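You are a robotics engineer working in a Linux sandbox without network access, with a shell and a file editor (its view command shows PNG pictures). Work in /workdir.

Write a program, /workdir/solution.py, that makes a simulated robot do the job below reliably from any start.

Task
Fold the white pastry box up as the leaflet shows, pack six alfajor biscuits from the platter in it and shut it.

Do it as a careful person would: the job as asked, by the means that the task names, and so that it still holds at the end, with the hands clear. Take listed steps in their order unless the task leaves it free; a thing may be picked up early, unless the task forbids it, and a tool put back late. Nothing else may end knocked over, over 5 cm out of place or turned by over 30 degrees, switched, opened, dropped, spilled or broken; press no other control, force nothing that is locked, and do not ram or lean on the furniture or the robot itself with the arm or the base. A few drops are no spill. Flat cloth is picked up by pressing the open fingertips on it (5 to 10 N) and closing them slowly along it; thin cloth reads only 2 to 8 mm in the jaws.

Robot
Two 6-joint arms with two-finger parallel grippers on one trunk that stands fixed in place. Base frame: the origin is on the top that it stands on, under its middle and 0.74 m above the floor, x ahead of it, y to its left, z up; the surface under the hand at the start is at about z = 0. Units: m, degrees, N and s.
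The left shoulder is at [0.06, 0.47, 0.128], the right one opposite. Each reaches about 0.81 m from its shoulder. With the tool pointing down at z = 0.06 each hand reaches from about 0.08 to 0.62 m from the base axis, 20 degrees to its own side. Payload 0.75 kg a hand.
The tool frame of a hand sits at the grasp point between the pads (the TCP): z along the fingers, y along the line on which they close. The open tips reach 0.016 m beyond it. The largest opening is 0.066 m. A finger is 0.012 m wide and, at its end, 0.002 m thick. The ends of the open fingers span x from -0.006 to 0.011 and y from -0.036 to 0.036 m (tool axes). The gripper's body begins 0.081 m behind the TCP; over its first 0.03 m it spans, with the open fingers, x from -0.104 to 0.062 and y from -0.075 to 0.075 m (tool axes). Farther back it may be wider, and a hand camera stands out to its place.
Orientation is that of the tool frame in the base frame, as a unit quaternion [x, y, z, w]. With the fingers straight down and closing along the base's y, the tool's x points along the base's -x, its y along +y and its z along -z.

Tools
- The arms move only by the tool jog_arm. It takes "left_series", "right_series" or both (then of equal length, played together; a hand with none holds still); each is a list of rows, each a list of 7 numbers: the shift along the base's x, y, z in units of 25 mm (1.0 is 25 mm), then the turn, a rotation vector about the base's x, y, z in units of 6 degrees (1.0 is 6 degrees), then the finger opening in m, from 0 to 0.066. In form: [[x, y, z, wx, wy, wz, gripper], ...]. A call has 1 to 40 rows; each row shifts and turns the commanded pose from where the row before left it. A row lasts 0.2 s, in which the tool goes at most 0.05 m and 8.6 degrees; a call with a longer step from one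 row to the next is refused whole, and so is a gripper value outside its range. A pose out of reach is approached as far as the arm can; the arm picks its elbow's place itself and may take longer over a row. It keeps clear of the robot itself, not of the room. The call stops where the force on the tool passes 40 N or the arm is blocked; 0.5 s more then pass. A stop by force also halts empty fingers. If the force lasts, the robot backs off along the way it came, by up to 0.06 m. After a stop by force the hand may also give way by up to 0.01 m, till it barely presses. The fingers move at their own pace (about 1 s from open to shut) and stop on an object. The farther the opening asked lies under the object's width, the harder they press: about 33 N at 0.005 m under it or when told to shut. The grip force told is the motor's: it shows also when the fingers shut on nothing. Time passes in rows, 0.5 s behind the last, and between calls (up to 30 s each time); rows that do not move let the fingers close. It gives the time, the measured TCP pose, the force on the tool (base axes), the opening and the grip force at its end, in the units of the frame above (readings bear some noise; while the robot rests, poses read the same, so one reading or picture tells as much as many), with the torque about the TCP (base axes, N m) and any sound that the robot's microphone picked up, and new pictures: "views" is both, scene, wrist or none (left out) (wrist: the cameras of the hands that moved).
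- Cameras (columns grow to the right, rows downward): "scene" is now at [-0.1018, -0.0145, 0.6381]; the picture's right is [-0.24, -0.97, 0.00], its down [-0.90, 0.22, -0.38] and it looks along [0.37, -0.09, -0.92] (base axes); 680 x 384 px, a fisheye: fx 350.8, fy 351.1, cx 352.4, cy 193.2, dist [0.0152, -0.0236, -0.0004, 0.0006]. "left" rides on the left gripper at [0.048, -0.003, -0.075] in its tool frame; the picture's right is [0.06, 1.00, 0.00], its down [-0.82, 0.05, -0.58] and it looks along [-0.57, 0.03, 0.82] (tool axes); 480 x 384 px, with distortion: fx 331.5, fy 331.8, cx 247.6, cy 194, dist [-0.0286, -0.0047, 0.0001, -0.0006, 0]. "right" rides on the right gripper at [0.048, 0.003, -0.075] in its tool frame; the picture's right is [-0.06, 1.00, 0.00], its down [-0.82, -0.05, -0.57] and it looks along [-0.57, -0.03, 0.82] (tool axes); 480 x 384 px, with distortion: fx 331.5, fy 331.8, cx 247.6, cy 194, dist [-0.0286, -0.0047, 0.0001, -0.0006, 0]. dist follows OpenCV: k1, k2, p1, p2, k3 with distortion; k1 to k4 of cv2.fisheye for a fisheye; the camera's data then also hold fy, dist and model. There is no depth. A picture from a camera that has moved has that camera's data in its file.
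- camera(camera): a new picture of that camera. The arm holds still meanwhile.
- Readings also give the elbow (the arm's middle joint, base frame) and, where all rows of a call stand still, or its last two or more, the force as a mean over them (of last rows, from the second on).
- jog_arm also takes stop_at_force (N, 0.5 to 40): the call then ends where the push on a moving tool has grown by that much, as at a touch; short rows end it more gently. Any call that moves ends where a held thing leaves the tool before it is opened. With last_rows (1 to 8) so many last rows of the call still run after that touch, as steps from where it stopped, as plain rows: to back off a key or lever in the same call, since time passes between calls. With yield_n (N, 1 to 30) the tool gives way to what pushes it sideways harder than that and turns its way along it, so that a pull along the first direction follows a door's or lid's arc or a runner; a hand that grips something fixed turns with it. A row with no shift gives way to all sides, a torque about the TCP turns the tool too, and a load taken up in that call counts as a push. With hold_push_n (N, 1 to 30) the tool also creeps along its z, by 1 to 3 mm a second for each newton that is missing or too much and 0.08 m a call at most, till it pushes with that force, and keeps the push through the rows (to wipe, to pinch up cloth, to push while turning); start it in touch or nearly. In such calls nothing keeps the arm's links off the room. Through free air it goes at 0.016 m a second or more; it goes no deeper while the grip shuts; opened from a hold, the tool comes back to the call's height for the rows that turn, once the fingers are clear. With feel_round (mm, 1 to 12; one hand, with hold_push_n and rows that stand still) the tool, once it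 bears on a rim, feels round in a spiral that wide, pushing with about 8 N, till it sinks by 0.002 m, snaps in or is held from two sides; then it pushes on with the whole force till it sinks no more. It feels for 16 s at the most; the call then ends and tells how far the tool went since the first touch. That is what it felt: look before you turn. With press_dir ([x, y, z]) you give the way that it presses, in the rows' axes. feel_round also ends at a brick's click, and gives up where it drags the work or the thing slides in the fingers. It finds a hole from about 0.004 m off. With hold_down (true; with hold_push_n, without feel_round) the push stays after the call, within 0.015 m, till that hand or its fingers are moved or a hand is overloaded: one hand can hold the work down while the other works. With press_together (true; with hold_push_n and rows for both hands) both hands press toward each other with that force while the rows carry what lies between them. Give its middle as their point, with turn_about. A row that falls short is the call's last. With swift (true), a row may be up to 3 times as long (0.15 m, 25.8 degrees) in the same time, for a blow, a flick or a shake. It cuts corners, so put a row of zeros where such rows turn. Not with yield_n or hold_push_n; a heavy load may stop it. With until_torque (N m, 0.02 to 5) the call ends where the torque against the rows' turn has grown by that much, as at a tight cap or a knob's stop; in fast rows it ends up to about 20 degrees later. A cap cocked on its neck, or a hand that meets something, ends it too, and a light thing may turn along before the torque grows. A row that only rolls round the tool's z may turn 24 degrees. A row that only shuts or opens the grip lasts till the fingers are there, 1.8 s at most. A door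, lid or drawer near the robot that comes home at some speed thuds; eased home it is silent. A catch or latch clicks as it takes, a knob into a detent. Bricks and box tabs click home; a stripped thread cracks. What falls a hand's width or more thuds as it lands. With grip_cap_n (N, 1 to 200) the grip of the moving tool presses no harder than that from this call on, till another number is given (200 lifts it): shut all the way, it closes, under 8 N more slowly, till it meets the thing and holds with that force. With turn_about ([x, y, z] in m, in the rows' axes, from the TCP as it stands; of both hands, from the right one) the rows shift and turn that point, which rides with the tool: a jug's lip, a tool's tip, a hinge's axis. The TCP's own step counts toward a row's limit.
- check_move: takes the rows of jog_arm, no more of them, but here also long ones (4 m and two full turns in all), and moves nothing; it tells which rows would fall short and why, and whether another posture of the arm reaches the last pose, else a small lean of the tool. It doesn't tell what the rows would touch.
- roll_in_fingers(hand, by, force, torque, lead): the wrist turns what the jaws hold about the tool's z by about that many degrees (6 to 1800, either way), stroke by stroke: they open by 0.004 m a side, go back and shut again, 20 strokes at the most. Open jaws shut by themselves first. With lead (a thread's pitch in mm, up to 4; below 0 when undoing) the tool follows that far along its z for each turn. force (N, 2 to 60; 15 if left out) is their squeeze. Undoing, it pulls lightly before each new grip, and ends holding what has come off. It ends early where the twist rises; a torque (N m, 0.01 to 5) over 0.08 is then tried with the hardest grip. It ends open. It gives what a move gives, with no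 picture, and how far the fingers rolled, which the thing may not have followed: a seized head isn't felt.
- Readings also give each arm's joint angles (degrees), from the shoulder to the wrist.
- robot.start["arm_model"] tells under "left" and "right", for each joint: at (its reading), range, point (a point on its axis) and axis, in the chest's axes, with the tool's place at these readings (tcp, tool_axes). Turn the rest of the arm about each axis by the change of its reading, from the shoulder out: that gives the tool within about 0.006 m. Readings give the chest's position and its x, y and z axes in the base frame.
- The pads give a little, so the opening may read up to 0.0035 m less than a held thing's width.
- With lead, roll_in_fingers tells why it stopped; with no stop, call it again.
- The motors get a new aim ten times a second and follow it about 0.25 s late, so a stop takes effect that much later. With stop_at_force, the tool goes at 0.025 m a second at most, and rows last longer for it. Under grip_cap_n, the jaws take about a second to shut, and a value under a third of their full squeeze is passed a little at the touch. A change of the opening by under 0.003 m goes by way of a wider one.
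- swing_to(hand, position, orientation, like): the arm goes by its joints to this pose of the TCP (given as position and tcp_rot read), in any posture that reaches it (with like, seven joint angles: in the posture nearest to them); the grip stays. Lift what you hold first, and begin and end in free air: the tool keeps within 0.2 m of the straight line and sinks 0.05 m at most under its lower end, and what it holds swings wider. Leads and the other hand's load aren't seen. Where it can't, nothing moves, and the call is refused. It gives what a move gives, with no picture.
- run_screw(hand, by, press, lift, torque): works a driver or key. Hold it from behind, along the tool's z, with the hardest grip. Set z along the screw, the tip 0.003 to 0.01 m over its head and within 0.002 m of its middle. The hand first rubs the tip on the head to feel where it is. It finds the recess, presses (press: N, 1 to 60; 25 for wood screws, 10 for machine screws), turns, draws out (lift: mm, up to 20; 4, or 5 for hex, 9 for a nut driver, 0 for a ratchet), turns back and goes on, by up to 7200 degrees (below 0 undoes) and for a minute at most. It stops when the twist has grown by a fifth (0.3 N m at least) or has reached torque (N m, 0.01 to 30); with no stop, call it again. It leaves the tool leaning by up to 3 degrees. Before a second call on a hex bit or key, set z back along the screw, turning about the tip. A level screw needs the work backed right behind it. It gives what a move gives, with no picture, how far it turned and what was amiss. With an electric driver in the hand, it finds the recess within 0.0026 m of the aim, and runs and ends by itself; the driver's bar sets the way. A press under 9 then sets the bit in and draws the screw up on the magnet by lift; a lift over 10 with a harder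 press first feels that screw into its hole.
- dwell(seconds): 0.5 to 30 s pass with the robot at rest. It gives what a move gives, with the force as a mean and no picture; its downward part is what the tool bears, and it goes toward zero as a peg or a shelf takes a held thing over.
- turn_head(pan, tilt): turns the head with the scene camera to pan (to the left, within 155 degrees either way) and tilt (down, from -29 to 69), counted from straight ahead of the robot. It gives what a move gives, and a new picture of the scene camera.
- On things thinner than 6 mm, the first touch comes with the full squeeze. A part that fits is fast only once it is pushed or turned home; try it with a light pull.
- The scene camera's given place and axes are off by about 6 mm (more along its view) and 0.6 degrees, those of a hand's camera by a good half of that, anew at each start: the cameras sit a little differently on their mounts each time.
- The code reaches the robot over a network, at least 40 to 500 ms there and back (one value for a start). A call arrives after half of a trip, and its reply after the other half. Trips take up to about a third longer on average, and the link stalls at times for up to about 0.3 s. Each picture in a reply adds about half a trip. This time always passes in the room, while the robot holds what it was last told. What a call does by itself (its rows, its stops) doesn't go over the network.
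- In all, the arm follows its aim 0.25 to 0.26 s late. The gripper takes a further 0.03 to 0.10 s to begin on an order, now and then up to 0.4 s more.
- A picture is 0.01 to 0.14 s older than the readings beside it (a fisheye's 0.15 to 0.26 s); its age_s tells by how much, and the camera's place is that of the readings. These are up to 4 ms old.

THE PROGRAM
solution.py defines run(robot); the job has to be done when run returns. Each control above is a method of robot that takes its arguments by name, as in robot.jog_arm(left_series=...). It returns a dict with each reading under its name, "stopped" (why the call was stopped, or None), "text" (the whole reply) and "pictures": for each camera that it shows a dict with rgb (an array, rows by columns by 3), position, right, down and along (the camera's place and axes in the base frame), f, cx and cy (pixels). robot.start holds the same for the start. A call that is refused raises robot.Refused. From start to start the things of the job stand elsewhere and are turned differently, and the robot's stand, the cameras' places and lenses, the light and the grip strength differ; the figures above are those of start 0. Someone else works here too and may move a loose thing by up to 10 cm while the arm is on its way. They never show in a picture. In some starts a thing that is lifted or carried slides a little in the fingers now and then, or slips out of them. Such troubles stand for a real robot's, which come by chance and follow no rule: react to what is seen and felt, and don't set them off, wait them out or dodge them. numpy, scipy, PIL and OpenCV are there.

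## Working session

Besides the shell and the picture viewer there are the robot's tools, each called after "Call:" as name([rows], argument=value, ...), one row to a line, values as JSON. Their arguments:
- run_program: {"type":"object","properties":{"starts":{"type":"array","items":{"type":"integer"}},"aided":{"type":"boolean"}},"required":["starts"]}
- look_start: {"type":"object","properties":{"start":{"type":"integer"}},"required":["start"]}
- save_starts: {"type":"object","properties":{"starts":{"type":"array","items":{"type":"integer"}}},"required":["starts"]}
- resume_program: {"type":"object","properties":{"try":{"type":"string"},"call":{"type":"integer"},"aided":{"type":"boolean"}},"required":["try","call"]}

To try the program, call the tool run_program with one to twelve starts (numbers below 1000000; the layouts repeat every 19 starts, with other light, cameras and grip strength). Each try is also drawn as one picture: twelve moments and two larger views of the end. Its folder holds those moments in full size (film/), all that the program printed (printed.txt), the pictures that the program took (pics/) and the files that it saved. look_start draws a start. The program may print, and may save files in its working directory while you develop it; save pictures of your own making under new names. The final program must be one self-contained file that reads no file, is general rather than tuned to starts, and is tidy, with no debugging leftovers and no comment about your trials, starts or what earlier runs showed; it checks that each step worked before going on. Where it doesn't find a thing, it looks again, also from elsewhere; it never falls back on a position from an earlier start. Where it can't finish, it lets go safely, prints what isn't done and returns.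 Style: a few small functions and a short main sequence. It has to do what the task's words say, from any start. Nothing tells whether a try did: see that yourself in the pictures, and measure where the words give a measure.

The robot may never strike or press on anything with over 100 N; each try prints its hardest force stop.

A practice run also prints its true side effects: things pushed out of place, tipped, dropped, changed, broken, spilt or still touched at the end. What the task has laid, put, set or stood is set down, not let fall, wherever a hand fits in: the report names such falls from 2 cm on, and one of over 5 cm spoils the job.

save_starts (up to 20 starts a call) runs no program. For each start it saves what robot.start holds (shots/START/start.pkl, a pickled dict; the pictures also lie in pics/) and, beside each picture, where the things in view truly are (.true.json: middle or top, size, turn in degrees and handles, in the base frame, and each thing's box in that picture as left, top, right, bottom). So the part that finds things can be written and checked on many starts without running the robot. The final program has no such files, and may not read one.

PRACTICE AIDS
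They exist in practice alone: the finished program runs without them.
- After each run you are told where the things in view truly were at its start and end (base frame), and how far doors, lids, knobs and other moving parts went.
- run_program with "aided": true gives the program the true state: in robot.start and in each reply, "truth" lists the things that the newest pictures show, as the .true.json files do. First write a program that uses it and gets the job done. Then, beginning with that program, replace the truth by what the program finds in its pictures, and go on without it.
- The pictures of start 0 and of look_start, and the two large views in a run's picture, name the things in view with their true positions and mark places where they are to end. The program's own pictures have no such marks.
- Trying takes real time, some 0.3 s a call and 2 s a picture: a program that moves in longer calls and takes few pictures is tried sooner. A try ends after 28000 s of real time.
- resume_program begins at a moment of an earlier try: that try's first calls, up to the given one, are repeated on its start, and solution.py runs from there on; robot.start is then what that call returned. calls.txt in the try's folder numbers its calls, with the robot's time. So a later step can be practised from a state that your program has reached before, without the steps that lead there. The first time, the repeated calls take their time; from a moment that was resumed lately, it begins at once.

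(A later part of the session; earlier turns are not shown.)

```bash
cd /workdir; cat src/c_see.py
```

```text
# ---------------------------------------------------------------- seeing

POLE = [[-.16 * z, 0, z, 46 if z == 0 else 30] for z in range(0, 500, 25)]
HAND_CAMERA, HAND_CAMERA_AXIS = np.array([48, 0, -75.]), np.array([-.574, 0, .818])     # in the tool frame
FINGER_AREAS = [[(0, 145), (152, 96), (178, 160), (95, 384), (0, 384)],
                [(480, 150), (370, 96), (338, 160), (430, 384), (480, 384)]]


class View:
    """A picture with its camera. The correction (shift and turn) is shared by all pictures of a camera."""

    def __init__(self, picture, mirror, correction, arms, carrier=None):
        self.lens, self.correction, self.carrier = picture, correction, carrier
        self.eye = mirror @ picture['position'] * 1000
        self.axes = mirror @ np.column_stack([picture['right'], picture['down'], picture['along']])
        self.rgb = cv2.GaussianBlur(picture['rgb'].astype(np.float32), (0, 0), .6) + 4
        self.pale = self.rgb[..., 2] / self.rgb[..., 0]**(0 if carrier else .5)     # card stands out from wood
        self.open = np.ones(self.pale.shape, np.float32)
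        self.screens = np.array(POLE + [ball for arm in arms if arm is not carrier for ball in arm.bulk()])
        if carrier:
            self.reading = carrier.reading
            tcp, axes = chain(carrier.side, self.reading)[:2]
            self.eye, self.axes = (self.eye - tcp) @ axes, axes.T @ self.axes
            cv2.fillPoly(self.open, np.int32(FINGER_AREAS), 0)

    def on_mount(self):
        return self.eye + self.correction[:3], turn(self.correction[3:]) @ self.axes

    def camera(self):
        """Place and axes of the camera in the base frame."""
        eye, axes = self.on_mount()
        if not self.carrier:
            return eye, axes
        tcp, tool = chain(self.carrier.side, self.reading + self.carrier.zero)[:2]
        return tcp + tool @ eye, tool @ axes

    def pixels(self, points, camera=None):
        eye, axes = camera or self.camera()
        x, y, z = np.moveaxis((points - eye) @ axes, -1, 0)
        lens, k = self.lens, self.lens['dist']
        radius = np.hypot(x, y) + 1e-9
        if lens['model'] == 'fisheye':
            angle = np.arctan2(radius, z)
            scale = angle * np.polyval([*k[3::-1], 1], angle**2) / radius
            x, y = x * scale, y * scale
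        else:
            z = np.maximum(z, radius / 2)
            x, y, square = x / z, y / z, (radius / z)**2
            scale = np.polyval([k[4], k[1], k[0], 1], square) + 2 * (k[2] * y + k[3] * x)
            x, y = x * scale + k[3] * square, y * scale + k[2] * square
        return np.stack([lens['f'] * x + lens['cx'], lens['fy'] * y + lens['cy']], -1)

    def shows(self, points):
        """Which points are in the picture and not behind the robot."""
        eye = self.camera()[0]
        rays, shown = unit(points - eye), sample(self.open, self.pixels(points), 'constant') > .99
        for *centre, radius in self.screens:
            along = rays @ (centre - eye)
            shown &= (along < 0) | (size(centre - eye)**2 - along**2 > radius**2)
        return shown

    def contrast(self, points, across, camera=None):
        """How much brighter it is one step before the points than one step beyond them, all told."""
        inner, outer = (sample(self.pale, self.pixels(points + s * across, camera)) for s in (-1, 1))
        return np.clip(np.log(inner / outer), -.5, .5).sum(-1)

    def drops(self, points, across, reach, camera=None):
        """The fall in brightness across the edge at each point, in steps from -reach to reach pixels."""
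        pixels = self.pixels(points, camera)
        normals = unit(self.pixels(points + .2 * across, camera) - pixels)
        steps = np.arange(-reach - .75, reach + .76, .25)
        profile = sample(self.pale, pixels[:, None] + steps[:, None] * normals[:, None])
        inner, outer = profile[:, :-6], profile[:, 6:]
        level = cv2.blur(profile, (17, 1))[:, 3:-3]
        return (inner - outer) / np.maximum(level, .3 * np.median(profile)), steps[3:-3], pixels, normals

    def match(self, points, across, reach, camera=None):
        """Which points have an edge within reach, where in the picture, and its normal."""
        drops, steps, pixels, normals = self.drops(points, across, reach, camera)
        best = (drops * (1 - .4 * (steps / reach)**2)).argmax(1)
        rows = np.arange(len(points))
        for _ in range(3):
            near = np.clip(best[:, None] + [-1, 0, 1], 0, len(steps) - 1)
            best = near[rows, drops[rows[:, None], near].argmax(1)]
        found = (drops[rows, best] > .1) & (abs(steps[best]) < reach)
        return found, (pixels + steps[best, None] * normals)[found], normals[found]

    def from_above(self, middle, half, cell):
        """A level square of points around the middle, the picture laid on them, and which are in sight."""
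        steps = np.arange(-half, half + cell, cell)
        points = np.stack(np.meshgrid(steps, steps, 0, indexing='ij'), -1)[:, :, 0] + middle
        pixels = self.pixels(points).astype(np.float32)
        top = cv2.remap(self.rgb, pixels, None, cv2.INTER_LINEAR, borderMode=cv2.BORDER_REPLICATE)
        return points, top, self.shows(points)


def sample(image, pixels, mode='nearest'):
    return map_coordinates(image, [pixels[..., 1], pixels[..., 0]], order=1, mode=mode)


def visible_edges(box, view):
    points, across, panels = box.edges(view.camera()[0])
    shown = view.shows(points) & view.shows(points + 6 * across)
    return points[shown], across[shown], panels[shown]


def edge_misses(box, view, reach):
    """Pairs the box's rims with edges in the picture; gives a function for their distances in pixels."""
    points, across, _ = visible_edges(box, view)
    if not len(points):
        return lambda: np.zeros(0)
    found, pixels, normals = view.match(points, across, reach)
    local = (points[found] - box.at(0, 0, 0)) @ box.axes
    return lambda: ((view.pixels(local @ box.axes.T + box.at(0, 0, 0)) - pixels) * normals).sum(1)


def finger_rims():
    """Points on the outlines of the open fingers in the tool frame, and the way from each into the finger."""
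    rows = []
    for s in (-1, 1):
        for start, way, out, steps in (((6.9, 33 * s, 17), (-1, 0, 0), (0, -s, 1), (2, 3.4, 4.8, 6.2, 7.6)),
                                       ((6.9, 35.5 * s, 17), (.235, .306 * s, -1), (1, 0, 1), (2, 4, 6, 9, 12, 15)),
                                       ((-2.7, 33 * s, 17), (-.337, .087 * s, -1), (0, -s, 0), (2, 5, 8, 12, 16, 20))):
            normal = unit(np.cross(way, start - HAND_CAMERA))
            rows += [[*start + t * np.array(way), *-normal * np.sign(normal @ out)] for t in steps]
    return np.hsplit(np.array(rows), 2)


FINGER_RIMS, INTO_FINGERS = finger_rims()


def finger_misses(view, reach, weight=1):
    """As edge_misses, for the fingers in a hand camera's picture."""
    found, pixels, normals = view.match(FINGER_RIMS, INTO_FINGERS, reach, view.on_mount())
    return lambda: np.tile(((view.pixels(FINGER_RIMS[found], view.on_mount()) - pixels) * normals).sum(1), weight)


def seek(array, spread, score):
    """Adjusts an array in place by a narrowing random search for the best score(width of the search)."""
    random = np.random.default_rng(0)
    for width in (1.3, .7, .4, .2, .1):
        trials, scores = [array.copy(), *random.normal(array, spread * width, (300, len(array)))], []
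        for array[:] in trials:
            scores.append(score(width))
        array[:] = trials[np.argmax(scores)]


def solve(unknowns, misses, scale):
    """Adjusts arrays in place so that the misses vanish; unknowns lists (array, expected value, its spread)."""
    def residuals():
        return np.concatenate([miss() for miss in misses])
    cells = [(array, i) for array, _, _ in unknowns for i in range(len(array))]
    spread = np.concatenate([spread for _, _, spread in unknowns])
    start, columns = residuals(), []
    for (array, i), nudge in zip(cells, spread * 1e-4):
        array[i] += nudge
        columns.append((residuals() - start) * 1e4)
        array[i] -= nudge
    slope, step = np.array(columns).T, np.zeros(len(cells))
    off = np.concatenate([array - expected for array, expected, _ in unknowns]) / spread
    for _ in range(4):
        weights = .4 / scale / (1 + ((start + slope @ step) / scale)**2)
        step = -np.linalg.solve(slope.T * weights @ slope + np.eye(len(cells)), slope.T * weights @ start + off)
    for (array, i), change in zip(cells, step * spread):
        array[i] += change


def edge_share(box, view, reach=2):
    """The share of the box's edges that the picture shows where they should be."""
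    return (abs(edge_misses(box, view, reach)()) < reach / 2).sum() / max(40, len(visible_edges(box, view)[0]))


def track(box, view, reaches=(6, 4, 3, 2, 2)):
    """Fits the box's pose to the picture. Gives the share of its edges that then agree."""
    for reach in reaches:
        solve([(box.pose, box.pose.copy(), [10, 10, 4])], [edge_misses(box, view, reach)], reach / 3)
    return edge_share(box, view)


def silhouette(box, eye, corner, cell, count):
    """Where on a level grid the eye sees the box's lit faces, its shaded faces and the cuts of raised panels."""
    def cells(points):
        rays = points - eye
        return np.int32(8 / cell * ((eye - rays * eye[2] / rays[:, 2:])[:, :2] - corner[:2])[:, ::-1])
    image, faces = np.zeros((count, count, 3), np.uint8), []
    for sign in (-1, 1):
        faces.append((False, 0, 0, cells(np.array([box.at(sign * x, y, 2) for x, y in SLOT])), None))
    for name, (axes, shift) in box.frames().items():
        points = shift + PANELS[name][1] @ axes[:, :2].T + CARD / 2 * axes[:, 2]
        lit = (points[0] - eye) @ axes[:, 2] < 0 or axes[2, 2] < -.3
        order = 2 * points[:, 2].mean() - size(points.mean(0) - eye)
        cuts = np.flatnonzero((OUTWARD[name] @ axes.T * (eye - points)).sum(1)[1:] > 0) + 1
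        faces.append((axes[2, 2] < .95, order, (255, 0) if lit else (0, 255), cells(points), cuts))
    for raised, _, colour, corners, cuts in sorted(faces, key=lambda face: face[:2]):
        cv2.fillPoly(image, [corners], colour, cv2.LINE_AA, 3)
        if raised:
            lines = np.stack([corners, np.roll(corners, -1, 0)], 1)[cuts]
            cv2.polylines(image, list(lines), False, (0, 0, 255), 1, cv2.LINE_AA, 3)
    return np.float32(image) / 255


def gauge(box, view, choices):
    """From each list of ways that the box may be folded, takes the one that best explains the picture.
    Gives how much of its tint the box then explains."""
    def detail(image):
        return (image - cv2.blur(image, (11, 11))).reshape(shown.size, -1) * shown.reshape(-1, 1)

    def score(angles, evidence):
        box.angle.update(angles)
        faces = detail(cv2.blur(silhouette(box, view.camera()[0], grid[0, 0], cell, len(grid)), (3, 3)))
        fit = faces.T @ evidence
        return np.vdot(fit, np.linalg.solve(faces.T @ faces + np.eye(3), fit))
    cell = 1.3
    grid, top, shown = view.from_above(box.at(0, 50, 0), 260, cell)
    tint, tint_and_light = (np.tanh(detail(np.log(top) @ np.float32([-1, green, 1])) / .1) for green in (0, .6))
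    for ways in choices:
        shaded = {'lid', 'flap'} & set(ways[0])      # light tells card from card, but the lid's shadow misleads
        box.angle.update(max(ways, key=lambda way: score(way, tint if shaded else tint_and_light)))
    return score({}, tint)


def search(box, view):
    """Tries the places where the box's silhouette best covers pale card and leaves wood around it."""
    cell, margin, guesses, fits = 4, 85, [], []
    grid, top, shown = view.from_above([220, 0, 0], 560, cell)
    tint = np.log(top[..., 0] / top[..., 2])
    table = shown & (abs(grid[..., 0] - 170) < 190) & (abs(grid[..., 1]) < 380)
    wood = np.percentile(tint[table], 75)
    bright = np.clip(top[..., 2] / np.median(top[table & (abs(tint - wood) < .1), 2]), 0, 1)
    pale = np.clip((wood - .24 - tint) / .12, -1, 1)
    evidence = np.float32(np.where(pale > 0, pale * (2 * bright - 1), pale) * shown)
    evidence = cv2.copyMakeBorder(evidence, *[margin] * 4, cv2.BORDER_CONSTANT)
    for box.pose[2] in range(0, 360, 3):
        mask = np.float32(silhouette(box, view.camera()[0], box.pose[:2] - cell * margin, cell, 2 * margin + 1)[..., 0] > .6)
        border = cv2.dilate(mask, np.ones((9, 9))) - mask
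        scores = cv2.matchTemplate(evidence, mask / mask.sum() - border / border.sum(), cv2.TM_CCORR)
        guesses.append([scores.max(), *grid.reshape(-1, 3)[scores.argmax(), :2], box.pose[2]])
    for _, *box.pose[:] in sorted(guesses)[-24:]:
        fits.append([track(box, view, (9, 6, 4, 3, 2, 2)) * gauge(box, view, ()), *box.pose])
    box.pose[:] = max(fits)[1:]


def find_biscuits(view, middle=(220, 0, 26), half=400, cell=1.5):
    """Biscuit tops at the middle's height: rows of x, y, z and how clear a circle each is, the clearest first."""
    grid, top, shown = view.from_above(middle, half, cell)
    tint_and_light = cv2.GaussianBlur(np.log(top) @ [[-3, 0], [0, 2], [3, 0]], (0, 0), 1 / cell)
    along_x, along_y = np.gradient(tint_and_light, cell, axis=(0, 1))
    slope = along_x + 1j * along_y
    field = (slope**2).sum(-1) / (size(slope)**2 + .04**2) * shown
    steps = np.arange(-int(26 / cell), int(26 / cell) + 1) * cell
    offsets = steps[:, None] + 1j * steps
    ring, plain = np.exp(-(abs(offsets) - 18.6)**2 / 3), abs(offsets) < 14
    ring = ring / ring.sum() * np.exp(2j * np.angle(offsets))
    score = (cv2.filter2D(field.real, -1, ring.real) + cv2.filter2D(field.imag, -1, ring.imag)
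             - cv2.filter2D(abs(field), -1, plain / plain.sum()))
    peaks = (score == cv2.dilate(score, np.ones(ring.shape))) & (score > .2)
    weight = np.maximum(score, 0)**6
    centres = cv2.blur(grid * weight[..., None], (3, 3))[peaks] / cv2.blur(weight, (3, 3))[peaks, None]
    return np.column_stack([centres, score[peaks]])[np.argsort(-score[peaks])]
```

```bash
cd /workdir; cat src/d_rig.py src/e_prep.py
```

```text
# ---------------------------------------------------------------- the robot at the box

class Rig:
    """The two arms, the cameras and what is known of the box.

    The front hand is on the platter's side, where the box's front will be; the back hand is on the lid's side.
    """

    def __init__(self, robot, reply, flip=1):
        self.robot, self.reply, self.mirror = robot, reply, np.diag([1., flip, 1.])
        self.front, self.back = self.arms = Arm(1, self.mirror, reply), Arm(-1, self.mirror, reply)
        self.head = np.zeros(6)      # shift and turn of the scene camera
        self.box = Box([200, 0, 0])
        self.scene = None            # the latest view of the scene camera
        self.pan = None              # of the head
        self.clicks = 0              # heard so far
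        self.effort = 0              # how much harder than at first the present step is tried

    def jog(self, rows, options):
        """Sends rows for both arms. Gives the reason if they were not played to their end."""
        try:
            series = {arm.name + '_series': rows[:, i].tolist() for i, arm in enumerate(self.arms)}
            self.reply = self.robot.jog_arm(**series, **options)
        except self.robot.Refused as refusal:
            return f'refused: {refusal}'
        self.clicks += str(self.reply.get('heard')).count('click')
        stop = self.reply['stopped'] or ' '.join(key for key in self.reply if 'reach' in key)
        for arm in self.arms:
            arm.read(self.reply)
            if stop:
                arm.sent = chain(arm.side, arm.reading)[:2]
        return stop

    def play(self, paths, free=False, **options):
        """Takes the arms along their paths together. Free paths touch nothing."""
        count = max(map(len, paths.values()))
        full = [paths.get(arm) or arm.path(Aim(force=arm.force)) for arm in self.arms]
        for arm in paths:
            for aim in paths[arm]:
                joints_for(arm.side, aim.place - aim.axes @ FINGERTIP, aim.axes)
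        done = slips = 0
        while done < count:
            rows, sources = [], []
            while done < count and len(rows) < 32:
                row = np.array([arm.row(path[min(done, len(path) - 1)]) for arm, path in zip(self.arms, full)])
                parts = int(max(size(row[:, :3]).max() / 1.95, size(row[:, 3:6]).max() / 1.4)) + 1
                row[:, :6] /= parts
                rows, sources, done = rows + [row] * parts, sources + [done] * parts, done + 1
            stop = self.jog(np.array(rows), options)
            if 'left the tool' in stop and slips < 3:
                done, slips = sources[int(stop.split()[3]) - 1], slips + 1
            elif stop:
                for arm in self.arms:
                    arm.anchor()
                raise Trouble(stop)
        for arm in paths if free else ():
            arm.learn()

    def go(self, arm, *aims, step=25, swing=5.5, **options):
        self.play({arm: arm.path(*aims, step=step, swing=swing)}, **options)

    def together(self, aims, step=25, swing=5.5, **options):
        self.play({arm: arm.path(*aims[arm], step=step, swing=swing) for arm in aims}, **options)

    def travel(self, arm, place, axes, opening, height=72):
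        """Aims that lead up to a clear height, over to the place and down to it."""
        start, start_axes = arm.planned()
        ends = np.array([[*p[:2], max(height, p[2])] for p in (start, place)])
        first, last = (joints_for(arm.side, p - a @ FINGERTIP, a) for p, a in zip(ends, (start_axes, axes)))
        count = int(max(size(ends[1] - ends[0]) / 32, np.degrees(size(rotvec(axes @ start_axes.T))) / 7,
                        np.degrees(abs(last - first).max()) / 7.5)) + 1
        across = [Aim(ends[0] + t * (ends[1] - ends[0]), chain(arm.side, first + t * (last - first))[1], opening)
                  for t in np.arange(1, count + 1) / count]
        rise = [Aim(start + 6 * UP, rows=2), Aim(ends[0])] if start[2] < height - 6 else []
        return [*[Aim(rows=2)] * int(arm.force.any()), *rise, *across, Aim(place, rows=4)]

    def over(self, arm, place, axes, opening, height=72):
        self.go(arm, *self.travel(arm, place, axes, opening, height), step=35, swing=8, free=True)

    def lift(self, *arms, height=72):
        self.together({arm: [*[Aim(rows=2)] * int(arm.force.any()),
                             Aim(np.maximum(arm.planned()[0], [-np.inf, -np.inf, height]))] for arm in arms}, free=True)

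    def park(self, *arms):
        """Takes hands out of each other's way and out of the scene camera's view of the box."""
        aims = {}
        for arm in arms:
            axes = np.array([[0, -1., 0], [-1, 0, 0], [0, 0, -1]]) * [arm.side, arm.side, 1] * [-1, -1, 1]
            place = np.array([280, 280 if arm is self.front else -370, 150.])
            aims[arm] = self.travel(arm, place, axes, 40, max(72, arm.planned()[0][2]))
        self.together(aims, step=35, swing=8, free=True)

    def view(self, arm=None):
        """A new picture of the scene camera, or of an arm's hand camera."""
        name = arm.name if arm else 'scene'
        picture = self.robot.camera(camera=name)['pictures'][name]
        return View(picture, self.mirror, arm.mount if arm else self.head, self.arms, arm)

    def look(self, again=0):
        """A new view of the table. To look again, the hands are parked anew, and at last the head is turned."""
        pan = (0, 0, 0, 25, -25)[again]
        if again:
            self.park(*self.arms)
        if pan != self.pan:
            self.robot.turn_head(pan=pan, tilt=64)
        self.pan, self.scene = pan, self.view()

    def find_platter(self):
        """The places (x, y) of the biscuits on the platter."""
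        for again in range(5):
            if again:
                self.look(again)
            seen = find_biscuits(self.scene)[:6]
            if (seen[:, 3] > .4).any():
                return seen[seen[:, 3] > .6 * seen[0, 3], :2]
        raise Trouble('the biscuits are not to be seen')

    def find_box(self, *choices):
        """Brings the box's pose up to date, searching the whole table if it isn't where it was, and gauges it."""
        def fitted(trust, *beginnings):
            box = deepcopy(self.box)
            for begin_with in beginnings:
                begin_with(box, self.scene)
            for _ in range(2):
                gauge(box, self.scene, choices)
                share = track(box, self.scene, (4, 3, 2, 2))
            return trust * gauge(box, self.scene, ()), share, box
        for again, least in enumerate((.42, .33, .25, .3, .3)):
            self.look(again)
            fits = [fitted(1), fitted(1, track)]
            if max(share for _, share, _ in fits) < .5:
                fits.append(fitted(.8, search))
            _, share, box = max(fits, key=lambda fit: fit[0])
            if share > least:
                self.box.pose[:] = box.pose
                self.box.angle.update(box.angle)
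                return
        raise Trouble('the box is not to be seen')

    def let_go(self):
        """Opens hands that grip something and draws them back the way the fingers point."""
        self.together({arm: [Aim(opening=min(66, arm.width + 30 * (arm.width > arm.opening + 1)), rows=4),
                             Aim(arm.planned()[0] - 55 * arm.planned()[1][:, 2])] for arm in self.arms}, step=15)

    def attempt(self, action, *arguments, choices=()):
        """Does an action as far as it goes, takes both hands away and looks at the box. Tells what stopped it."""
        troubles = ''
        for _ in range(4):
            try:
                if troubles:
                    self.let_go()
                else:
                    action(self, *arguments)
                self.lift(*self.arms)
                self.park(*self.arms)
                break
            except Trouble as trouble:
                print(f'{action.__name__.replace("_", " ")}: {trouble}')
                troubles += str(trouble)
        self.find_box(*choices)
        return troubles

    def look_at(self, arm, point, distance, axes):
        """A picture of a point from the hand camera, with the fingers open."""
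        self.over(arm, point + axes @ (FINGERTIP - HAND_CAMERA - distance * HAND_CAMERA_AXIS), axes, 66, height=62)
        return self.view(arm)


# ---------------------------------------------------------------- getting ready

FIRST_PLACE = np.array([186, -140, 180.])      # x, y, yaw of the box while its far side is folded
FAR_LIMIT = 392                                # the box is kept nearer than this, on the table and off the leaflet

# Views of the flat blank: spot for the front hand and for the back hand, distance, and the arguments of Box.tool.
SURVEY = [((40, -60), (40, 80), 290, (0, 1), 10, (0, 1), (1, 0)),
          ((0, -40), (0, 20), 330, (0, 1), 5, (1, 0), (0, 1)),
          ((-40, -60), (-55, 55), 290, (0, 1), 10, (0, 1), (-1, 0)),
          ((-90, -120), (-100, 160), 180, (0, 1), 10, (0, 1), (-1, 0)),
          ((-90, -100), (-90, 10), 210, (0, 1), 38, (0, 1), (-1, 0)),
          ((-95, 90), (-95, -90), 240, (0, 1), 30, (1, 0), (0, 1)),
          ((-95, -90), (-95, 100), 190, (-1, 0), 20, (1, 0), (0, 1)),
          ((80, -90), (80, 100), 190, (1, 0), 20, (1, 0), (0, 1)),
          ((80, -120), (80, 125), 180, (0, 1), 10, (0, 1), (1, 0))]
ZERO_SPREAD = np.radians([.7, .6, .7, 2, 2, 3])
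MOUNT_SPREAD = np.array([3.3, 2, 3.3, *np.radians([.35] * 3)])
HEAD_SPREAD = np.array([5, 5, 8, *np.radians([.5] * 3)])


def begin(robot):
    """Clears the view, finds the platter's side and the flat blank."""
    rig = Rig(robot, robot.start)
    rig.park(*rig.arms)
    rig.find_box()
    x, y, yaw = rig.box.pose
    if np.median(rig.find_platter()[:, 1]) < y:
        rig = Rig(robot, rig.reply, flip=-1)
        rig.box.pose[:] = x, -y, 180 - yaw
        rig.park(*rig.arms)
        rig.find_box()
    return rig


def survey(rig, arm, count):
    """Pictures of the blank from one hand, and their mean, in which only the fingers stay sharp."""
    nominal, way, views = Box(FIRST_PLACE), np.array([1, arm.side]), []
    for *spots, distance, toward, lean, closing, camera in SURVEY[:count]:
        axes = nominal.tool(toward * way, lean, closing, camera * way)
        try:
            views.append(rig.look_at(arm, nominal.at(*spots[arm is rig.back], 0), distance, axes))
        except Trouble as trouble:
            print(f'survey: {trouble}')
    rig.park(arm)
    if not views:
        raise Trouble('a hand does not get over the blank')
    fingers = copy(views[0])
    fingers.pale = np.mean([view.pale for view in views], 0)
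    return views, fingers


def align_roughly(box, arm, views, fingers):
    """First guesses for a hand camera's place on its mount and for the arm's zero errors."""
    seek(arm.mount[:3], MOUNT_SPREAD[:3],
         lambda width: fingers.contrast(FINGER_RIMS, INTO_FINGERS * (.6 + 1.5 * width), fingers.on_mount()))
    for reach in (10, 6, 4, 3):
        solve([(arm.mount, 0, MOUNT_SPREAD)], [finger_misses(fingers, reach)], reach / 3)
    edges = [(view, *visible_edges(box, view)[:2]) for view in views[:3]]
    seek(arm.zero, ZERO_SPREAD,
         lambda width: sum(view.contrast(points[::2], across[::2] * (2 + 8 * width)) for view, points, across in edges))


def calibrate(rig, count):
    """Fits the cameras' places and the joints' zero errors to so many pictures a hand of the flat blank."""
    box = rig.box
    for _ in range(3):
        views, hands, unknowns = [rig.scene], [], [(box.pose, box.pose.copy(), [10, 10, 4]), (rig.head, 0, HEAD_SPREAD)]
        for arm in rig.arms:
            own, fingers = survey(rig, arm, count)
            align_roughly(box, arm, own, fingers)
            views, hands = views + own, hands + [fingers]
            unknowns += [(arm.zero, 0, ZERO_SPREAD), (arm.mount, 0, MOUNT_SPREAD)]
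            for reach in (14, 10, 7, 5, 3, 3, 2):
                solve(unknowns, [edge_misses(box, view, reach) for view in views]
                      + [finger_misses(view, 3, weight=3 * count) for view in hands], reach / 3)
            arm.rezero()
        share = min(np.mean([edge_share(box, view, 3) for view in views if view.carrier is arm]) for arm in rig.arms)
        pose = box.pose.copy()
        rig.find_box()
        if share > .6 and size(box.pose - pose) < 2:
            return
    raise Trouble('the hand cameras do not agree on where the blank lies')


def platter_edge(rig):
    """How near to the box's side of the table the platter comes."""
    centre, (width, length), angle = cv2.minAreaRect(np.float32(rig.find_platter()))
    return cv2.boxPoints((centre, (width + 76, length + 76), angle))[:, 1].min()


def clear_of(edge, box, pose):
    """The nearest pose with this yaw in which the box keeps off the platter and the far limit."""
    reach = ((box.rims()[0] - box.at(0, 0, 0)) @ box.axes @ yawed(pose[2]).T).max(0)
    return np.minimum(pose, [FAR_LIMIT - reach[0], edge - 12 - reach[1], np.inf])


def drag(rig, poses, spots):
    """Presses the box with both hands at these spots of it and slides it through the poses."""
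    def place(arm, pose):
        return Box(pose).at(*spots[arm], CARD)
    box, way = rig.box, [rig.box.pose.copy(), *poses]
    axes = {arm: Box(FIRST_PLACE).tool((0, arm.side), 22, (0, 1), (-1, 0)) for arm in rig.arms}
    rig.together({arm: rig.travel(arm, place(arm, box.pose) + 10 * UP, axes[arm], 0) for arm in rig.arms},
                 step=35, swing=8, free=True)
    rig.together({arm: [Aim(place(arm, box.pose), rows=2), Aim(force=-10 * UP)] for arm in rig.arms})
    rig.together({arm: [Aim(place(arm, pose), force=-10 * UP + 4 * unit(place(arm, pose) - place(arm, last) + 1e-6),
                            rows=max(size(place(a, pose) - place(a, last)) for a in rig.arms) // 12 + 1)
                        for last, pose in zip(way, way[1:])] for arm in rig.arms}, step=12)
    box.pose[:] = way[-1]


def press_spots(box, poses):
    """Where the hands press to slide the box through the poses: far apart, and where the arms have room."""
    def cramp(spot, side):
        places = tracks[spot]
        span = size(places - [60, 470 * side])
        return np.maximum(0, [140 - places[:, 0], places[:, 0] - 330, span - 610, 255 - span]).sum(0).max()

    def merit(pair):
        apart = tracks[pair[0]] - tracks[pair[1]]
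        return (min(size(apart[0]), 260) + 2 * min(apart[:, 1].min(), 120)
                - 4 * cramp(pair[0], 1) - 4 * cramp(pair[1], -1))
    spots = [(0, -6), (0, 160), (0, 215)]
    spots += [(s * x, y) for s in (-1, 1) for x, y in ((55, -145), (55, -92), (115, -88), (117, 0), (115, 90), (60, 165))]
    tracks = {spot: np.array([Box(pose).at(*spot, 0)[:2] for pose in [box.pose, *poses]]) for spot in spots}
    return max(permutations(spots, 2), key=merit)


def on_far_side(box, tilt=0, opening=0, force=0, rows=1):
    """The aim that has the fingers astride the far side, with the tray's front tipped up by so many degrees."""
    heel, tipped = box.at(0, 66.8, 0), turn(np.radians(-tilt) * box.axes[:, 0])
    return Aim(heel + tipped @ (box.at(-90, 22, 28) - heel) + tilt * UP,
               tipped @ box.tool((0, -1), 22, (1, 0), (0, 1)), opening, -force * UP, rows)


def carry(rig, pose):
    """Takes the box by its upright far side and draws it to the pose."""
    box, arm = rig.box, rig.back
    start, end = on_far_side(box), on_far_side(Box(pose))
    rig.over(arm, start.place, start.axes, 40)
    rig.go(arm, Aim(opening=0, rows=6))
    rig.go(arm, Aim(start.place + 4 * UP, rows=2), Aim(end.place + 4 * UP, end.axes, rows=4), Aim(end.place + UP, rows=2),
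           step=12, swing=3)
    box.pose[:] = pose
    rig.go(arm, Aim(opening=30, rows=4))


def bring_box(rig, goal):
    """Slides the box to the goal, stroke by stroke, unless it is there."""
    box = rig.box
    for stroke in range(9):
        edge = platter_edge(rig)
        box.pose[2] = goal[2] + wrap(box.pose[2] - goal[2])
        miss = clear_of(edge, box, goal) - box.pose
        if abs(miss[0]) < 7 + stroke and abs(miss[1]) < 10 + stroke and abs(miss[2]) < 4 + stroke / 2:
            return
        swing = np.clip(1.15 * miss[2], -45, 45)
        poses = [clear_of(edge, box, [*goal[:2], box.pose[2] + t * swing]) for t in np.linspace(0, 1, 6)]
        if box.angle['far side'] > 60:
            rig.attempt(carry, clear_of(edge, box, goal))
        else:
            rig.attempt(drag, poses, dict(zip(rig.arms, press_spots(box, poses))))
    raise Trouble('the box does not slide to the working place')
```

```bash
cd /workdir; cat src/f_fold.py src/g_lid.py
```

```text
# ---------------------------------------------------------------- folding the tray

SIDES = {'far': -1, 'near': 1}
FRONT_WAYS = [dict(zip(('front wall', 'wall top', 'inner wall'), angles)) for angles in (
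    (0, 0, 0), (15, 0, 0), (30, 2, 2), (42, 2, 2), (48, 25, 3), (50, 45, 10), (52, 55, 38), (90, 80, 99))]


def hold(rig, arm, spot, axes, opening=0, force=26):
    """Presses the box on the table at a spot of it, till the arm reads about this force."""
    rig.over(arm, rig.box.at(*spot, CARD + 7), axes, opening, height=68)
    rig.go(arm, Aim(rig.box.at(*spot, CARD), rows=2), Aim(force=-(force - 11) * UP))
    for _ in range(3):
        if abs(force - arm.felt[2]) > 3:
            arm.brace[2] -= np.clip(force - arm.felt[2], -8, 8)
            rig.go(arm, Aim(force=arm.force))


def peel(rig, name, length, along, inward, top=32, opening=66, camera=(0, -1)):
    """Pushes on the edge of a flat panel with one fingertip and raises it till it stays a little off the table.
    A fingertip that slides off the edge is set on again, harder."""
    def at(angle, gap=0, push=0, lift=0, rows=1):
        fold = turn(np.radians(angle) * np.cross(out, up))
        return Aim(hinge + fold @ ((length + gap) * out) + (arm.table - CARD / 2) * up + opening / 2 * across,
                   axes, opening, fold @ (lift * up - push * out), rows)
    arm, axes = rig.back, rig.box.tool(inward, 12, inward, camera)
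    hinge, out, up = rig.box.hinge(name, along)
    across = -axes[:, 1] * np.sign(axes[:, 1] @ out)
    for effort in np.minimum(rig.effort + np.arange(3), 3):
        push, down, arm.table = 17 + 2 * effort, 3 + effort, 0
        rig.over(arm, at(0, gap=7).place + 7 * up, axes, opening)
        rig.go(arm, at(0, gap=6.5, lift=-4, rows=3))
        arm.table = np.clip(arm.miss() @ up, -2, 4)
        rig.front.brace += 10 * out
        rig.go(arm, at(0, push=push, lift=-down, rows=5))
        push += np.clip(push + 4 - arm.felt @ out, 0, 7)
        rig.go(arm, at(0, push=push, lift=-down, rows=2), at(0, push=push, lift=2, rows=4),
               *[at(a, push=push, lift=3) for a in np.arange(4, top + 1, 4)])
        slid_off = arm.miss() @ out < -4
        rig.front.brace -= 10 * out
        rig.go(arm, Aim(rows=4), at(top, gap=10))
        if not slid_off:
            return


def behind(hinge, angle, radius, axes, force=0, gap=0, rows=1):
    """The aim that has the shut fingertips behind a panel when it stands at this angle."""
    point, out, up = hinge
    normal = up * cos(angle) - out * sin(angle)
    back = CARD / 2 + gap + abs(normal @ axes[:, :2]) @ [5.75, 2]
    return Aim(point + radius * (out * cos(angle) + up * sin(angle)) - back * normal, axes, 0, force * normal, rows)


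def bend(rig, name, length, axes, top, along=0, slow=1):
    """Gets under a raised panel and folds it to the top angle, of which it keeps about half."""
    arm = rig.back
    point, out, up = rig.box.hinge(name, along)
    hinge, low = (point + arm.table * up, out, up), point + (arm.table + .7) * up
    rig.over(arm, low + (length + 9) * out + up, axes, 0)
    rig.go(arm, Aim(low + (length + 4) * out, rows=2), Aim(low + (length - 4) * out, force=-3 * out, rows=2))
    rig.go(arm, *[behind(hinge, a, length - min(9, 2 + a / 3), axes, 6) for a in range(15, 91, 15)])
    rig.go(arm, *[behind(hinge, a, length - 9, axes, np.interp(a, [130, 150, 175], [6, 11, 12]), rows=slow if a > 130 else 1)
                  for a in np.arange(top, 90, -6)[::-1]])
    rig.go(arm, *[behind(hinge, a, length - 12, axes, gap=3) for a in np.linspace(top, .45 * top, 8)[1:]])
    rig.box.angle[name] = .547 * min(top, 172) - 4.4


def fold_side(rig, side):
    box, sign, name = rig.box, SIDES[side], side + ' side'
    hold(rig, rig.front, (-44 * sign, -15), box.tool((0, 1), 25, (1, 0), (0, 1)), opening=30)
    if box.angle[name] < 22:
        peel(rig, name, 50.4, 5, (-sign, 0))
    bend(rig, name, 50.4, box.tool((-sign, 0), 20, (1, 0), (0, -1)), 158, along=35, slow=4)


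def fold_ear(rig, side, end):
    """Sweeps an ear round with a low fingertip, the hand leaning so that nothing else of it touches."""
    def axes(angle):
        lean = [-sign * np.interp(angle, [-40, 10, 45, 110], [0, 25, 22, 0]),
                np.interp(angle, [-40, 45], [20, 25]) if end == 'front'
                else -np.interp(angle, [-40, 45, 90, 140], [3, 22, 20, 3])]
        return box.tool(lean, size(lean), (0, 1), (-1 if end == 'front' else -sign, 0))

    def at(angle, posture, **options):
        hinge = box.hinge(name, sign * np.interp(angle, [-40, 20, 90], [3, -13, -7]))
        return behind(hinge, angle, np.interp(angle, [-40, 30], [40, 49]), axes(posture), **options)
    box, sign, name = rig.box, SIDES[side], f'{side} {end} ear'
    top = 168 if end == 'front' else 173
    arm, holder = rig.arms if end == 'front' else rig.arms[::-1]
    spot, toward, lean = ((-50 * sign, 22), .4, 17) if end == 'front' else ((-44 * sign, -40), .25, 33)
    hold(rig, holder, spot, box.tool((toward * sign, holder.side), lean, (0, 1), (-sign, 0)), force=21)
    rig.over(arm, *at(-80, -80)[:3])
    rig.go(arm, *[at(a, a, force=2) for a in np.linspace(-60, 60, 9)])
    rig.go(arm, *[at(a, a, force=2) for a in np.linspace(60, top, 9)[1:]])
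    rig.go(arm, *[at(a, 180, gap=3) for a in np.linspace(top, 80, 6)[1:]])
    box.angle[name] = 88


def square_sides(rig):
    """Pushes both sides upright again; folding the ears has spread them."""
    box = rig.box
    work = {rig.back: (box.hinge('far side'), box.tool((1, -.5), 17, (0, 1), (1, 0))),
            rig.front: (box.hinge('near side'), box.tool((-1, 1.5), 20, (0, 1), (-1, 0)))}
    for arm, (hinge, axes) in work.items():
        rig.over(arm, *behind(hinge, 62, 42, axes, gap=11)[:3], height=105)
    rig.together({arm: [behind(hinge, a, 38, axes, 2) for a in (70, 78, 86, 93, 93)] for arm, (hinge, axes) in work.items()})
    rig.together({arm: [Aim(arm.planned()[0] + 18 * out + 3 * UP, rows=3)] for arm, ((_, out, _), _) in work.items()})
    box.angle.update({'far side': 87, 'near side': 87})


def front_finger(box, out, up, lean, opening=0, force=(0, 0), rows=1):
    """The aim that has the upper fingertip so far out and up from the front wall's hinge."""
    hinge, *plane = box.hinge('front wall', 10)
    return Aim(hinge + ([out, up] - opening / 2 * heading(180 - lean)) @ plane,
               box.tool((0, 1), lean, (0, 1), (-1, 0)), opening, np.asarray(force) @ plane, rows)


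def raise_front(rig):
    """The back hand tips the tray, so that the front hand gets under the flat strip and swings it up."""
    def under(wall):
        lean = np.interp(wall, [42, 78], [45, 25])
        return front_finger(box, *103 * heading(wall) - 26 * heading(106 - lean) + [2, 0], lean)
    box, front, back = rig.box, rig.front, rig.back
    rig.go(back, on_far_side(box, 11 + 2 * rig.effort, rows=5))
    rig.over(front, *front_finger(box, 118, 24, 45)[:3])
    rig.go(front, front_finger(box, 90, 22, 45, rows=3), under(30))
    rig.together({front: [under(wall) for wall in (33, 36, 39, 42)],
                  back: [on_far_side(box, rows=4), on_far_side(box, force=8)]})
    rig.go(front, *[under(wall) for wall in range(48, 79, 6)], front_finger(box, 2, 75, 25, 54, rows=5))


def roll_front(rig, tips):
    """Rolls the inner wall over the ears with the upper finger, then pinches its foot to the front wall."""
    box, arm = rig.box, rig.front
    rig.go(arm, *[front_finger(box, *tip, 25, 54, (-3, -1)) for tip in (*tips, (-34, 60), (-43, 53))], step=12)
    for stage in ((-45, 40, 22, 50), (-41, 27, 17, 44), (-36, 15, 11, 38), (-30, 6, 5, 32), (-20, 4, 3, 22), (-9, 4, 2, 10)):
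        rig.go(arm, front_finger(box, *stage, (0, -6 - rig.effort), rows=2))
    rig.go(arm, Aim(opening=0, force=arm.force, rows=3))
    for _ in range(3):
        if arm.width > 11:
            rig.go(arm, Aim(opening=28, rows=3), Aim(opening=0, rows=3), Aim(rows=2))
    box.angle.update(FRONT_WAYS[-1 if 5 < arm.width < 14 else -2])
    rig.go(arm, Aim(rows=2), Aim(opening=50, rows=3))


def fold_front(rig):
    box, front, back = rig.box, rig.front, rig.back
    if rig.effort > 0:
        square_sides(rig)
    rig.over(back, *on_far_side(box, opening=40)[:3])
    rig.go(back, on_far_side(box, rows=6))
    if box.angle['wall top'] < 20:
        raise_front(rig)
        roll_front(rig, ((-5, 74), (-10, 73), (-15, 70), (-24, 66)))
    else:
        rig.go(back, on_far_side(box, force=8))
        rig.over(front, *front_finger(box, 55, 62, 25, 54)[:3], height=90)
        roll_front(rig, ((0, 66), (-20, 64)))
    rig.lift(front)
    rig.go(back, Aim(opening=30, rows=4))


def press_front(rig, x):
    """Presses the front wall down till its tabs click into the floor."""
    box, arm = rig.box, rig.front
    rig.over(arm, box.at(x, -61, 66), box.tool((0, 1), 12, (1, 0), (0, 1)), 0)
    rig.go(arm, Aim(box.at(x, -61, 54), rows=3), Aim(force=-12 * UP, rows=3))
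    rig.go(arm, Aim(force=-24 * UP, rows=3))
    rig.go(arm, Aim(rows=2), Aim(box.at(x, -64, 66)), Aim(box.at(x, -120, 76)))
# ---------------------------------------------------------------- the lid

def fold_wing(rig, side):
    box, sign, name = rig.box, SIDES[side], side + ' wing'
    hold(rig, rig.front, (-20 * sign, 165), box.tool((0, 1), 35, (1, 0), (0, 1)), opening=24)
    if box.angle[name] < 22:
        peel(rig, name, 41.7, 10.5, (-sign, 0), top=36)
    bend(rig, name, 41.7, box.tool((-sign, 0), 20, (1, 0), (0, -1)), 176, along=25.5)


def upright(box, lean, way=-1):
    """Tool axes that lean and close in the box's lengthwise plane, pointing to its front (-1) or its back (1)."""
    return box.tool((0, way), lean, (0, 1), (-1, 0))


def fold_flap(rig):
    box = rig.box
    hold(rig, rig.front, (0, 155), upright(box, 33, 1))
    if box.angle['flap'] < 22:
        peel(rig, 'flap', 42, 0, (0, -1), top=40, opening=30, camera=(-1, 0))
    bend(rig, 'flap', 42, upright(box, 30), 98)


def lid_point(wall, lid, length=122.5):
    """The point (y, z) so far along the lid, for these angles of the back wall and the lid."""
    return [66.8, CARD / 2] + 50 * heading(wall) + length * heading(wall + lid)


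def lift_lid(rig):
    """Lifts the lid by its flap, so that it stays far enough off the table for a finger."""
    def grip(wall, lid, flap, opening=0, out=0, rows=1):
        tip = lid_point(wall, lid) + (20 + out) * heading(wall + lid + flap)
        return Aim(box.at(0, *tip), upright(box, 90 - wall - lid - flap), opening, rows=rows)
    box, arm, flap = rig.box, rig.back, rig.box.angle['flap']
    rig.over(arm, *grip(0, 0, flap, 26, out=30)[:3])
    rig.go(arm, grip(0, 0, flap, 26))
    rig.go(arm, grip(0, 0, flap, rows=4))
    for quarter in np.linspace(0, 1, 13)[1:].reshape(4, 3):
        rig.go(arm, *[grip(52 * t, 18 * t, flap - 8 * t) for t in quarter], step=15)
    rig.go(arm, *[grip(19 + 33 * t, 5 + 13 * t, flap - 8 * t) for t in (.8, .6, .4, .2, 0)])
    rig.go(arm, grip(19, 5, flap, 26, rows=3), grip(19, 5, flap, 26, out=32))
    box.angle.update({'back wall': 17, 'lid': 4})


def pass_lid(rig):
    """Takes the back hand, shut, down past the end of the raised lid."""
    rig.over(rig.back, rig.box.at(0, 250, 135), upright(rig.box, 30), 0, height=135)
    rig.go(rig.back, Aim(rig.box.at(0, 266, 80), upright(rig.box, 53)))


def raise_back(rig):
    """Pushes the back wall upright from under the lid; let go, it comes about half way back."""
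    def at(wall, lid, lean, force=0, gap=0):
        face = max(107 - lean, wall + lid)
        normal = heading(face + 90)
        tip = lid_point(wall, lid) - 59 * heading(face) - (3.5 + gap) * normal
        return Aim(box.at(0, *tip), upright(box, lean), 0, box.axes @ [0, *force * normal])
    box, arm = rig.box, rig.back
    hold(rig, rig.front, (0, -6), upright(box, 25, 1))
    if box.angle['back wall'] + box.angle['lid'] < 19:
        lift_lid(rig)
    pass_lid(rig)
    rig.go(arm, Aim(box.at(0, 256, 26)), Aim(box.at(0, 212, 22)))
    for stage in ((26, 5, 53, 1), (33, 6, 56, 2), (45, 9, 58, 2), (58, 10, 55, 3), (72, 11, 52, 4), (84, 12, 50, 5),
                  (90, 12, 50, 6)):
        rig.go(arm, at(*stage), step=10)
    rig.go(arm, *[at(*stage, gap=2) for stage in ((75, 10, 50), (60, 7, 54), (45, 3, 58), (36, 0, 58))], step=15)
    rig.go(arm, Aim(box.at(0, 225, 90), upright(box, 50)), Aim(box.at(0, 255, 110), upright(box, 25)))
    box.angle.update({'back wall': 41, 'lid': 3})


def push_lid(box, wall, lid, length, lean, force, opening=66):
    """The aim that has the upper of the open fingers against the outside of the lid."""
    normal = heading(max(107 - lean, wall + lid) + 90)
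    back = CARD / 2 + 2 * (wall + lid + lean < 180)
    tip = lid_point(wall, lid, length) - back * normal + opening / 2 * heading(-lean)
    return Aim(box.at(0, *tip), upright(box, lean), opening, box.axes @ [0, *force * normal])


def straddle_lid(box, lid, force=2, opening=66):
    """The aim that has one finger on the upright back wall and the other on the lid."""
    low, along = np.array([68.5, 42]), heading(90 + lid)
    start = lid_point(90, lid, 0) + CARD / 2 * heading(lid) - low
    span = start + along * (np.sqrt((start @ along)**2 + opening**2 - start @ start) - start @ along)
    return Aim(box.at(0, *low + span / 2), upright(box, np.degrees(np.arctan2(span[1], -span[0]))), opening,
               box.axes @ [0, *force * heading(180 + lid)], 2)


def swing_lid(rig):
    """Pushes the back wall upright and the lid half way over; a lid that is bent already is pushed near its hinge."""
    box, arm = rig.box, rig.back
    wall, lid = box.angle['back wall'], box.angle['lid']
    pass_lid(rig)
    if lid < 13:
        rig.go(arm, Aim(box.at(0, 228, 46)), push_lid(box, 45, 5, 66, 58, 1)._replace(rows=6))
        for stage in ((58, 8, 62, 59, 2), (72, 12, 62, 59, 3), (84, 16, 62, 56, 4), (90, 24, 61, 52, 4),
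                      (90, 38, 61, 47, 3), (90, 48, 60, 42, 3)):
            arm.level()
            rig.go(arm, push_lid(box, *stage), step=10)
    else:
        rig.go(arm, push_lid(box, max(43, wall - 10), min(lid, 55), 20, 58, 0, 30))
        for angle in np.linspace(max(50, wall), 87, 4):
            arm.level()
            rig.go(arm, push_lid(box, angle, min(lid, 55), 20, 58, 3, 30), step=6)
        rig.go(arm, *[straddle_lid(box, 55, 3, opening) for opening in (30, 42, 54)])
    rig.go(arm, straddle_lid(box, 55))


def press_flap(box, lid, flap, radius, force=0, gap=0):
    """The aim that has the fingertips on the outside of the flap while the back wall is upright."""
    normal = heading(180 + lid + flap)
    tip = lid_point(90, lid) + radius * heading(90 + lid + flap) - (CARD + gap) * normal
    return Aim(box.at(0, *tip), box.tool((0, 1), 55, (1, 0), (0, 1)), 44, box.axes @ [0, *force * normal], 2)


def shut_lid(rig):
    """The back hand swings the lid over while the front hand first holds the box and then tucks the flap in."""
    box, front, back = rig.box, rig.front, rig.back
    rig.over(front, box.at(0, -60, 65), box.tool((0, 1), 45, (1, 0), (0, 1)), 44, height=80)
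    rig.go(front, Aim(box.at(0, -60, 57), rows=2), Aim(force=-22 * UP))
    lead = 2 if box.angle['lid'] < 13 else 6      # a lid that was bent before gives way under the flap
    swing_lid(rig)
    ready, most = press_flap(box, 55, 35, 32, gap=10), 104 + 3 * rig.effort
    rig.go(front, Aim(rows=2), Aim(box.at(0, -95, 70)), Aim(box.at(0, -100, 136), ready.axes), ready, free=True)
    for lid, *stage in ((55, 48, 32, 0), (55, 68, 31, 2), (55, 85, 29, 4), (57, 100, 27, 6), (63, most, 26, 6),
                        (69, most + 1, 25, 6), (74, most, 23, 5)):
        rig.together({front: [press_flap(box, lid + lead * (74 - lid) / 19, *stage)], back: [straddle_lid(box, lid)]})
    rig.go(front, Aim(front.planned()[0] + box.axes @ [0, -25, 12], rows=3))
    for lid in (80, 85, 91):
        rig.go(back, straddle_lid(box, lid, 5))
    rig.go(back, Aim(rows=3))
    box.angle.update({'back wall': 89, 'lid': 93, 'flap': 86})


def lid_angle(box, view):
    """Of a lid that is nearly shut: the angle that best puts its far rim where the picture turns from card to wood."""
    def contrast(lid):
        rim = np.array([box.at(-87, *lid_point(88, lid, length)) for length in range(50, 121, 5)])
        return view.contrast(rim, -2 * box.axes[:, 0])
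    return max(range(60, 97, 2), key=contrast)


def press_lid(rig):
    """Presses a lid home whose flap is already in the box."""
    box, arm = rig.box, rig.front
    rig.over(arm, box.at(0, -30, 100), box.tool((0, 1), 15, (1, 0), (0, 1)), 44, height=110)
    rig.go(arm, Aim(box.at(0, -35, 50), force=-4 * UP), Aim(force=-4 * UP, rows=3), step=8)
    rig.go(arm, Aim(box.at(0, -35, 62), rows=5))
```

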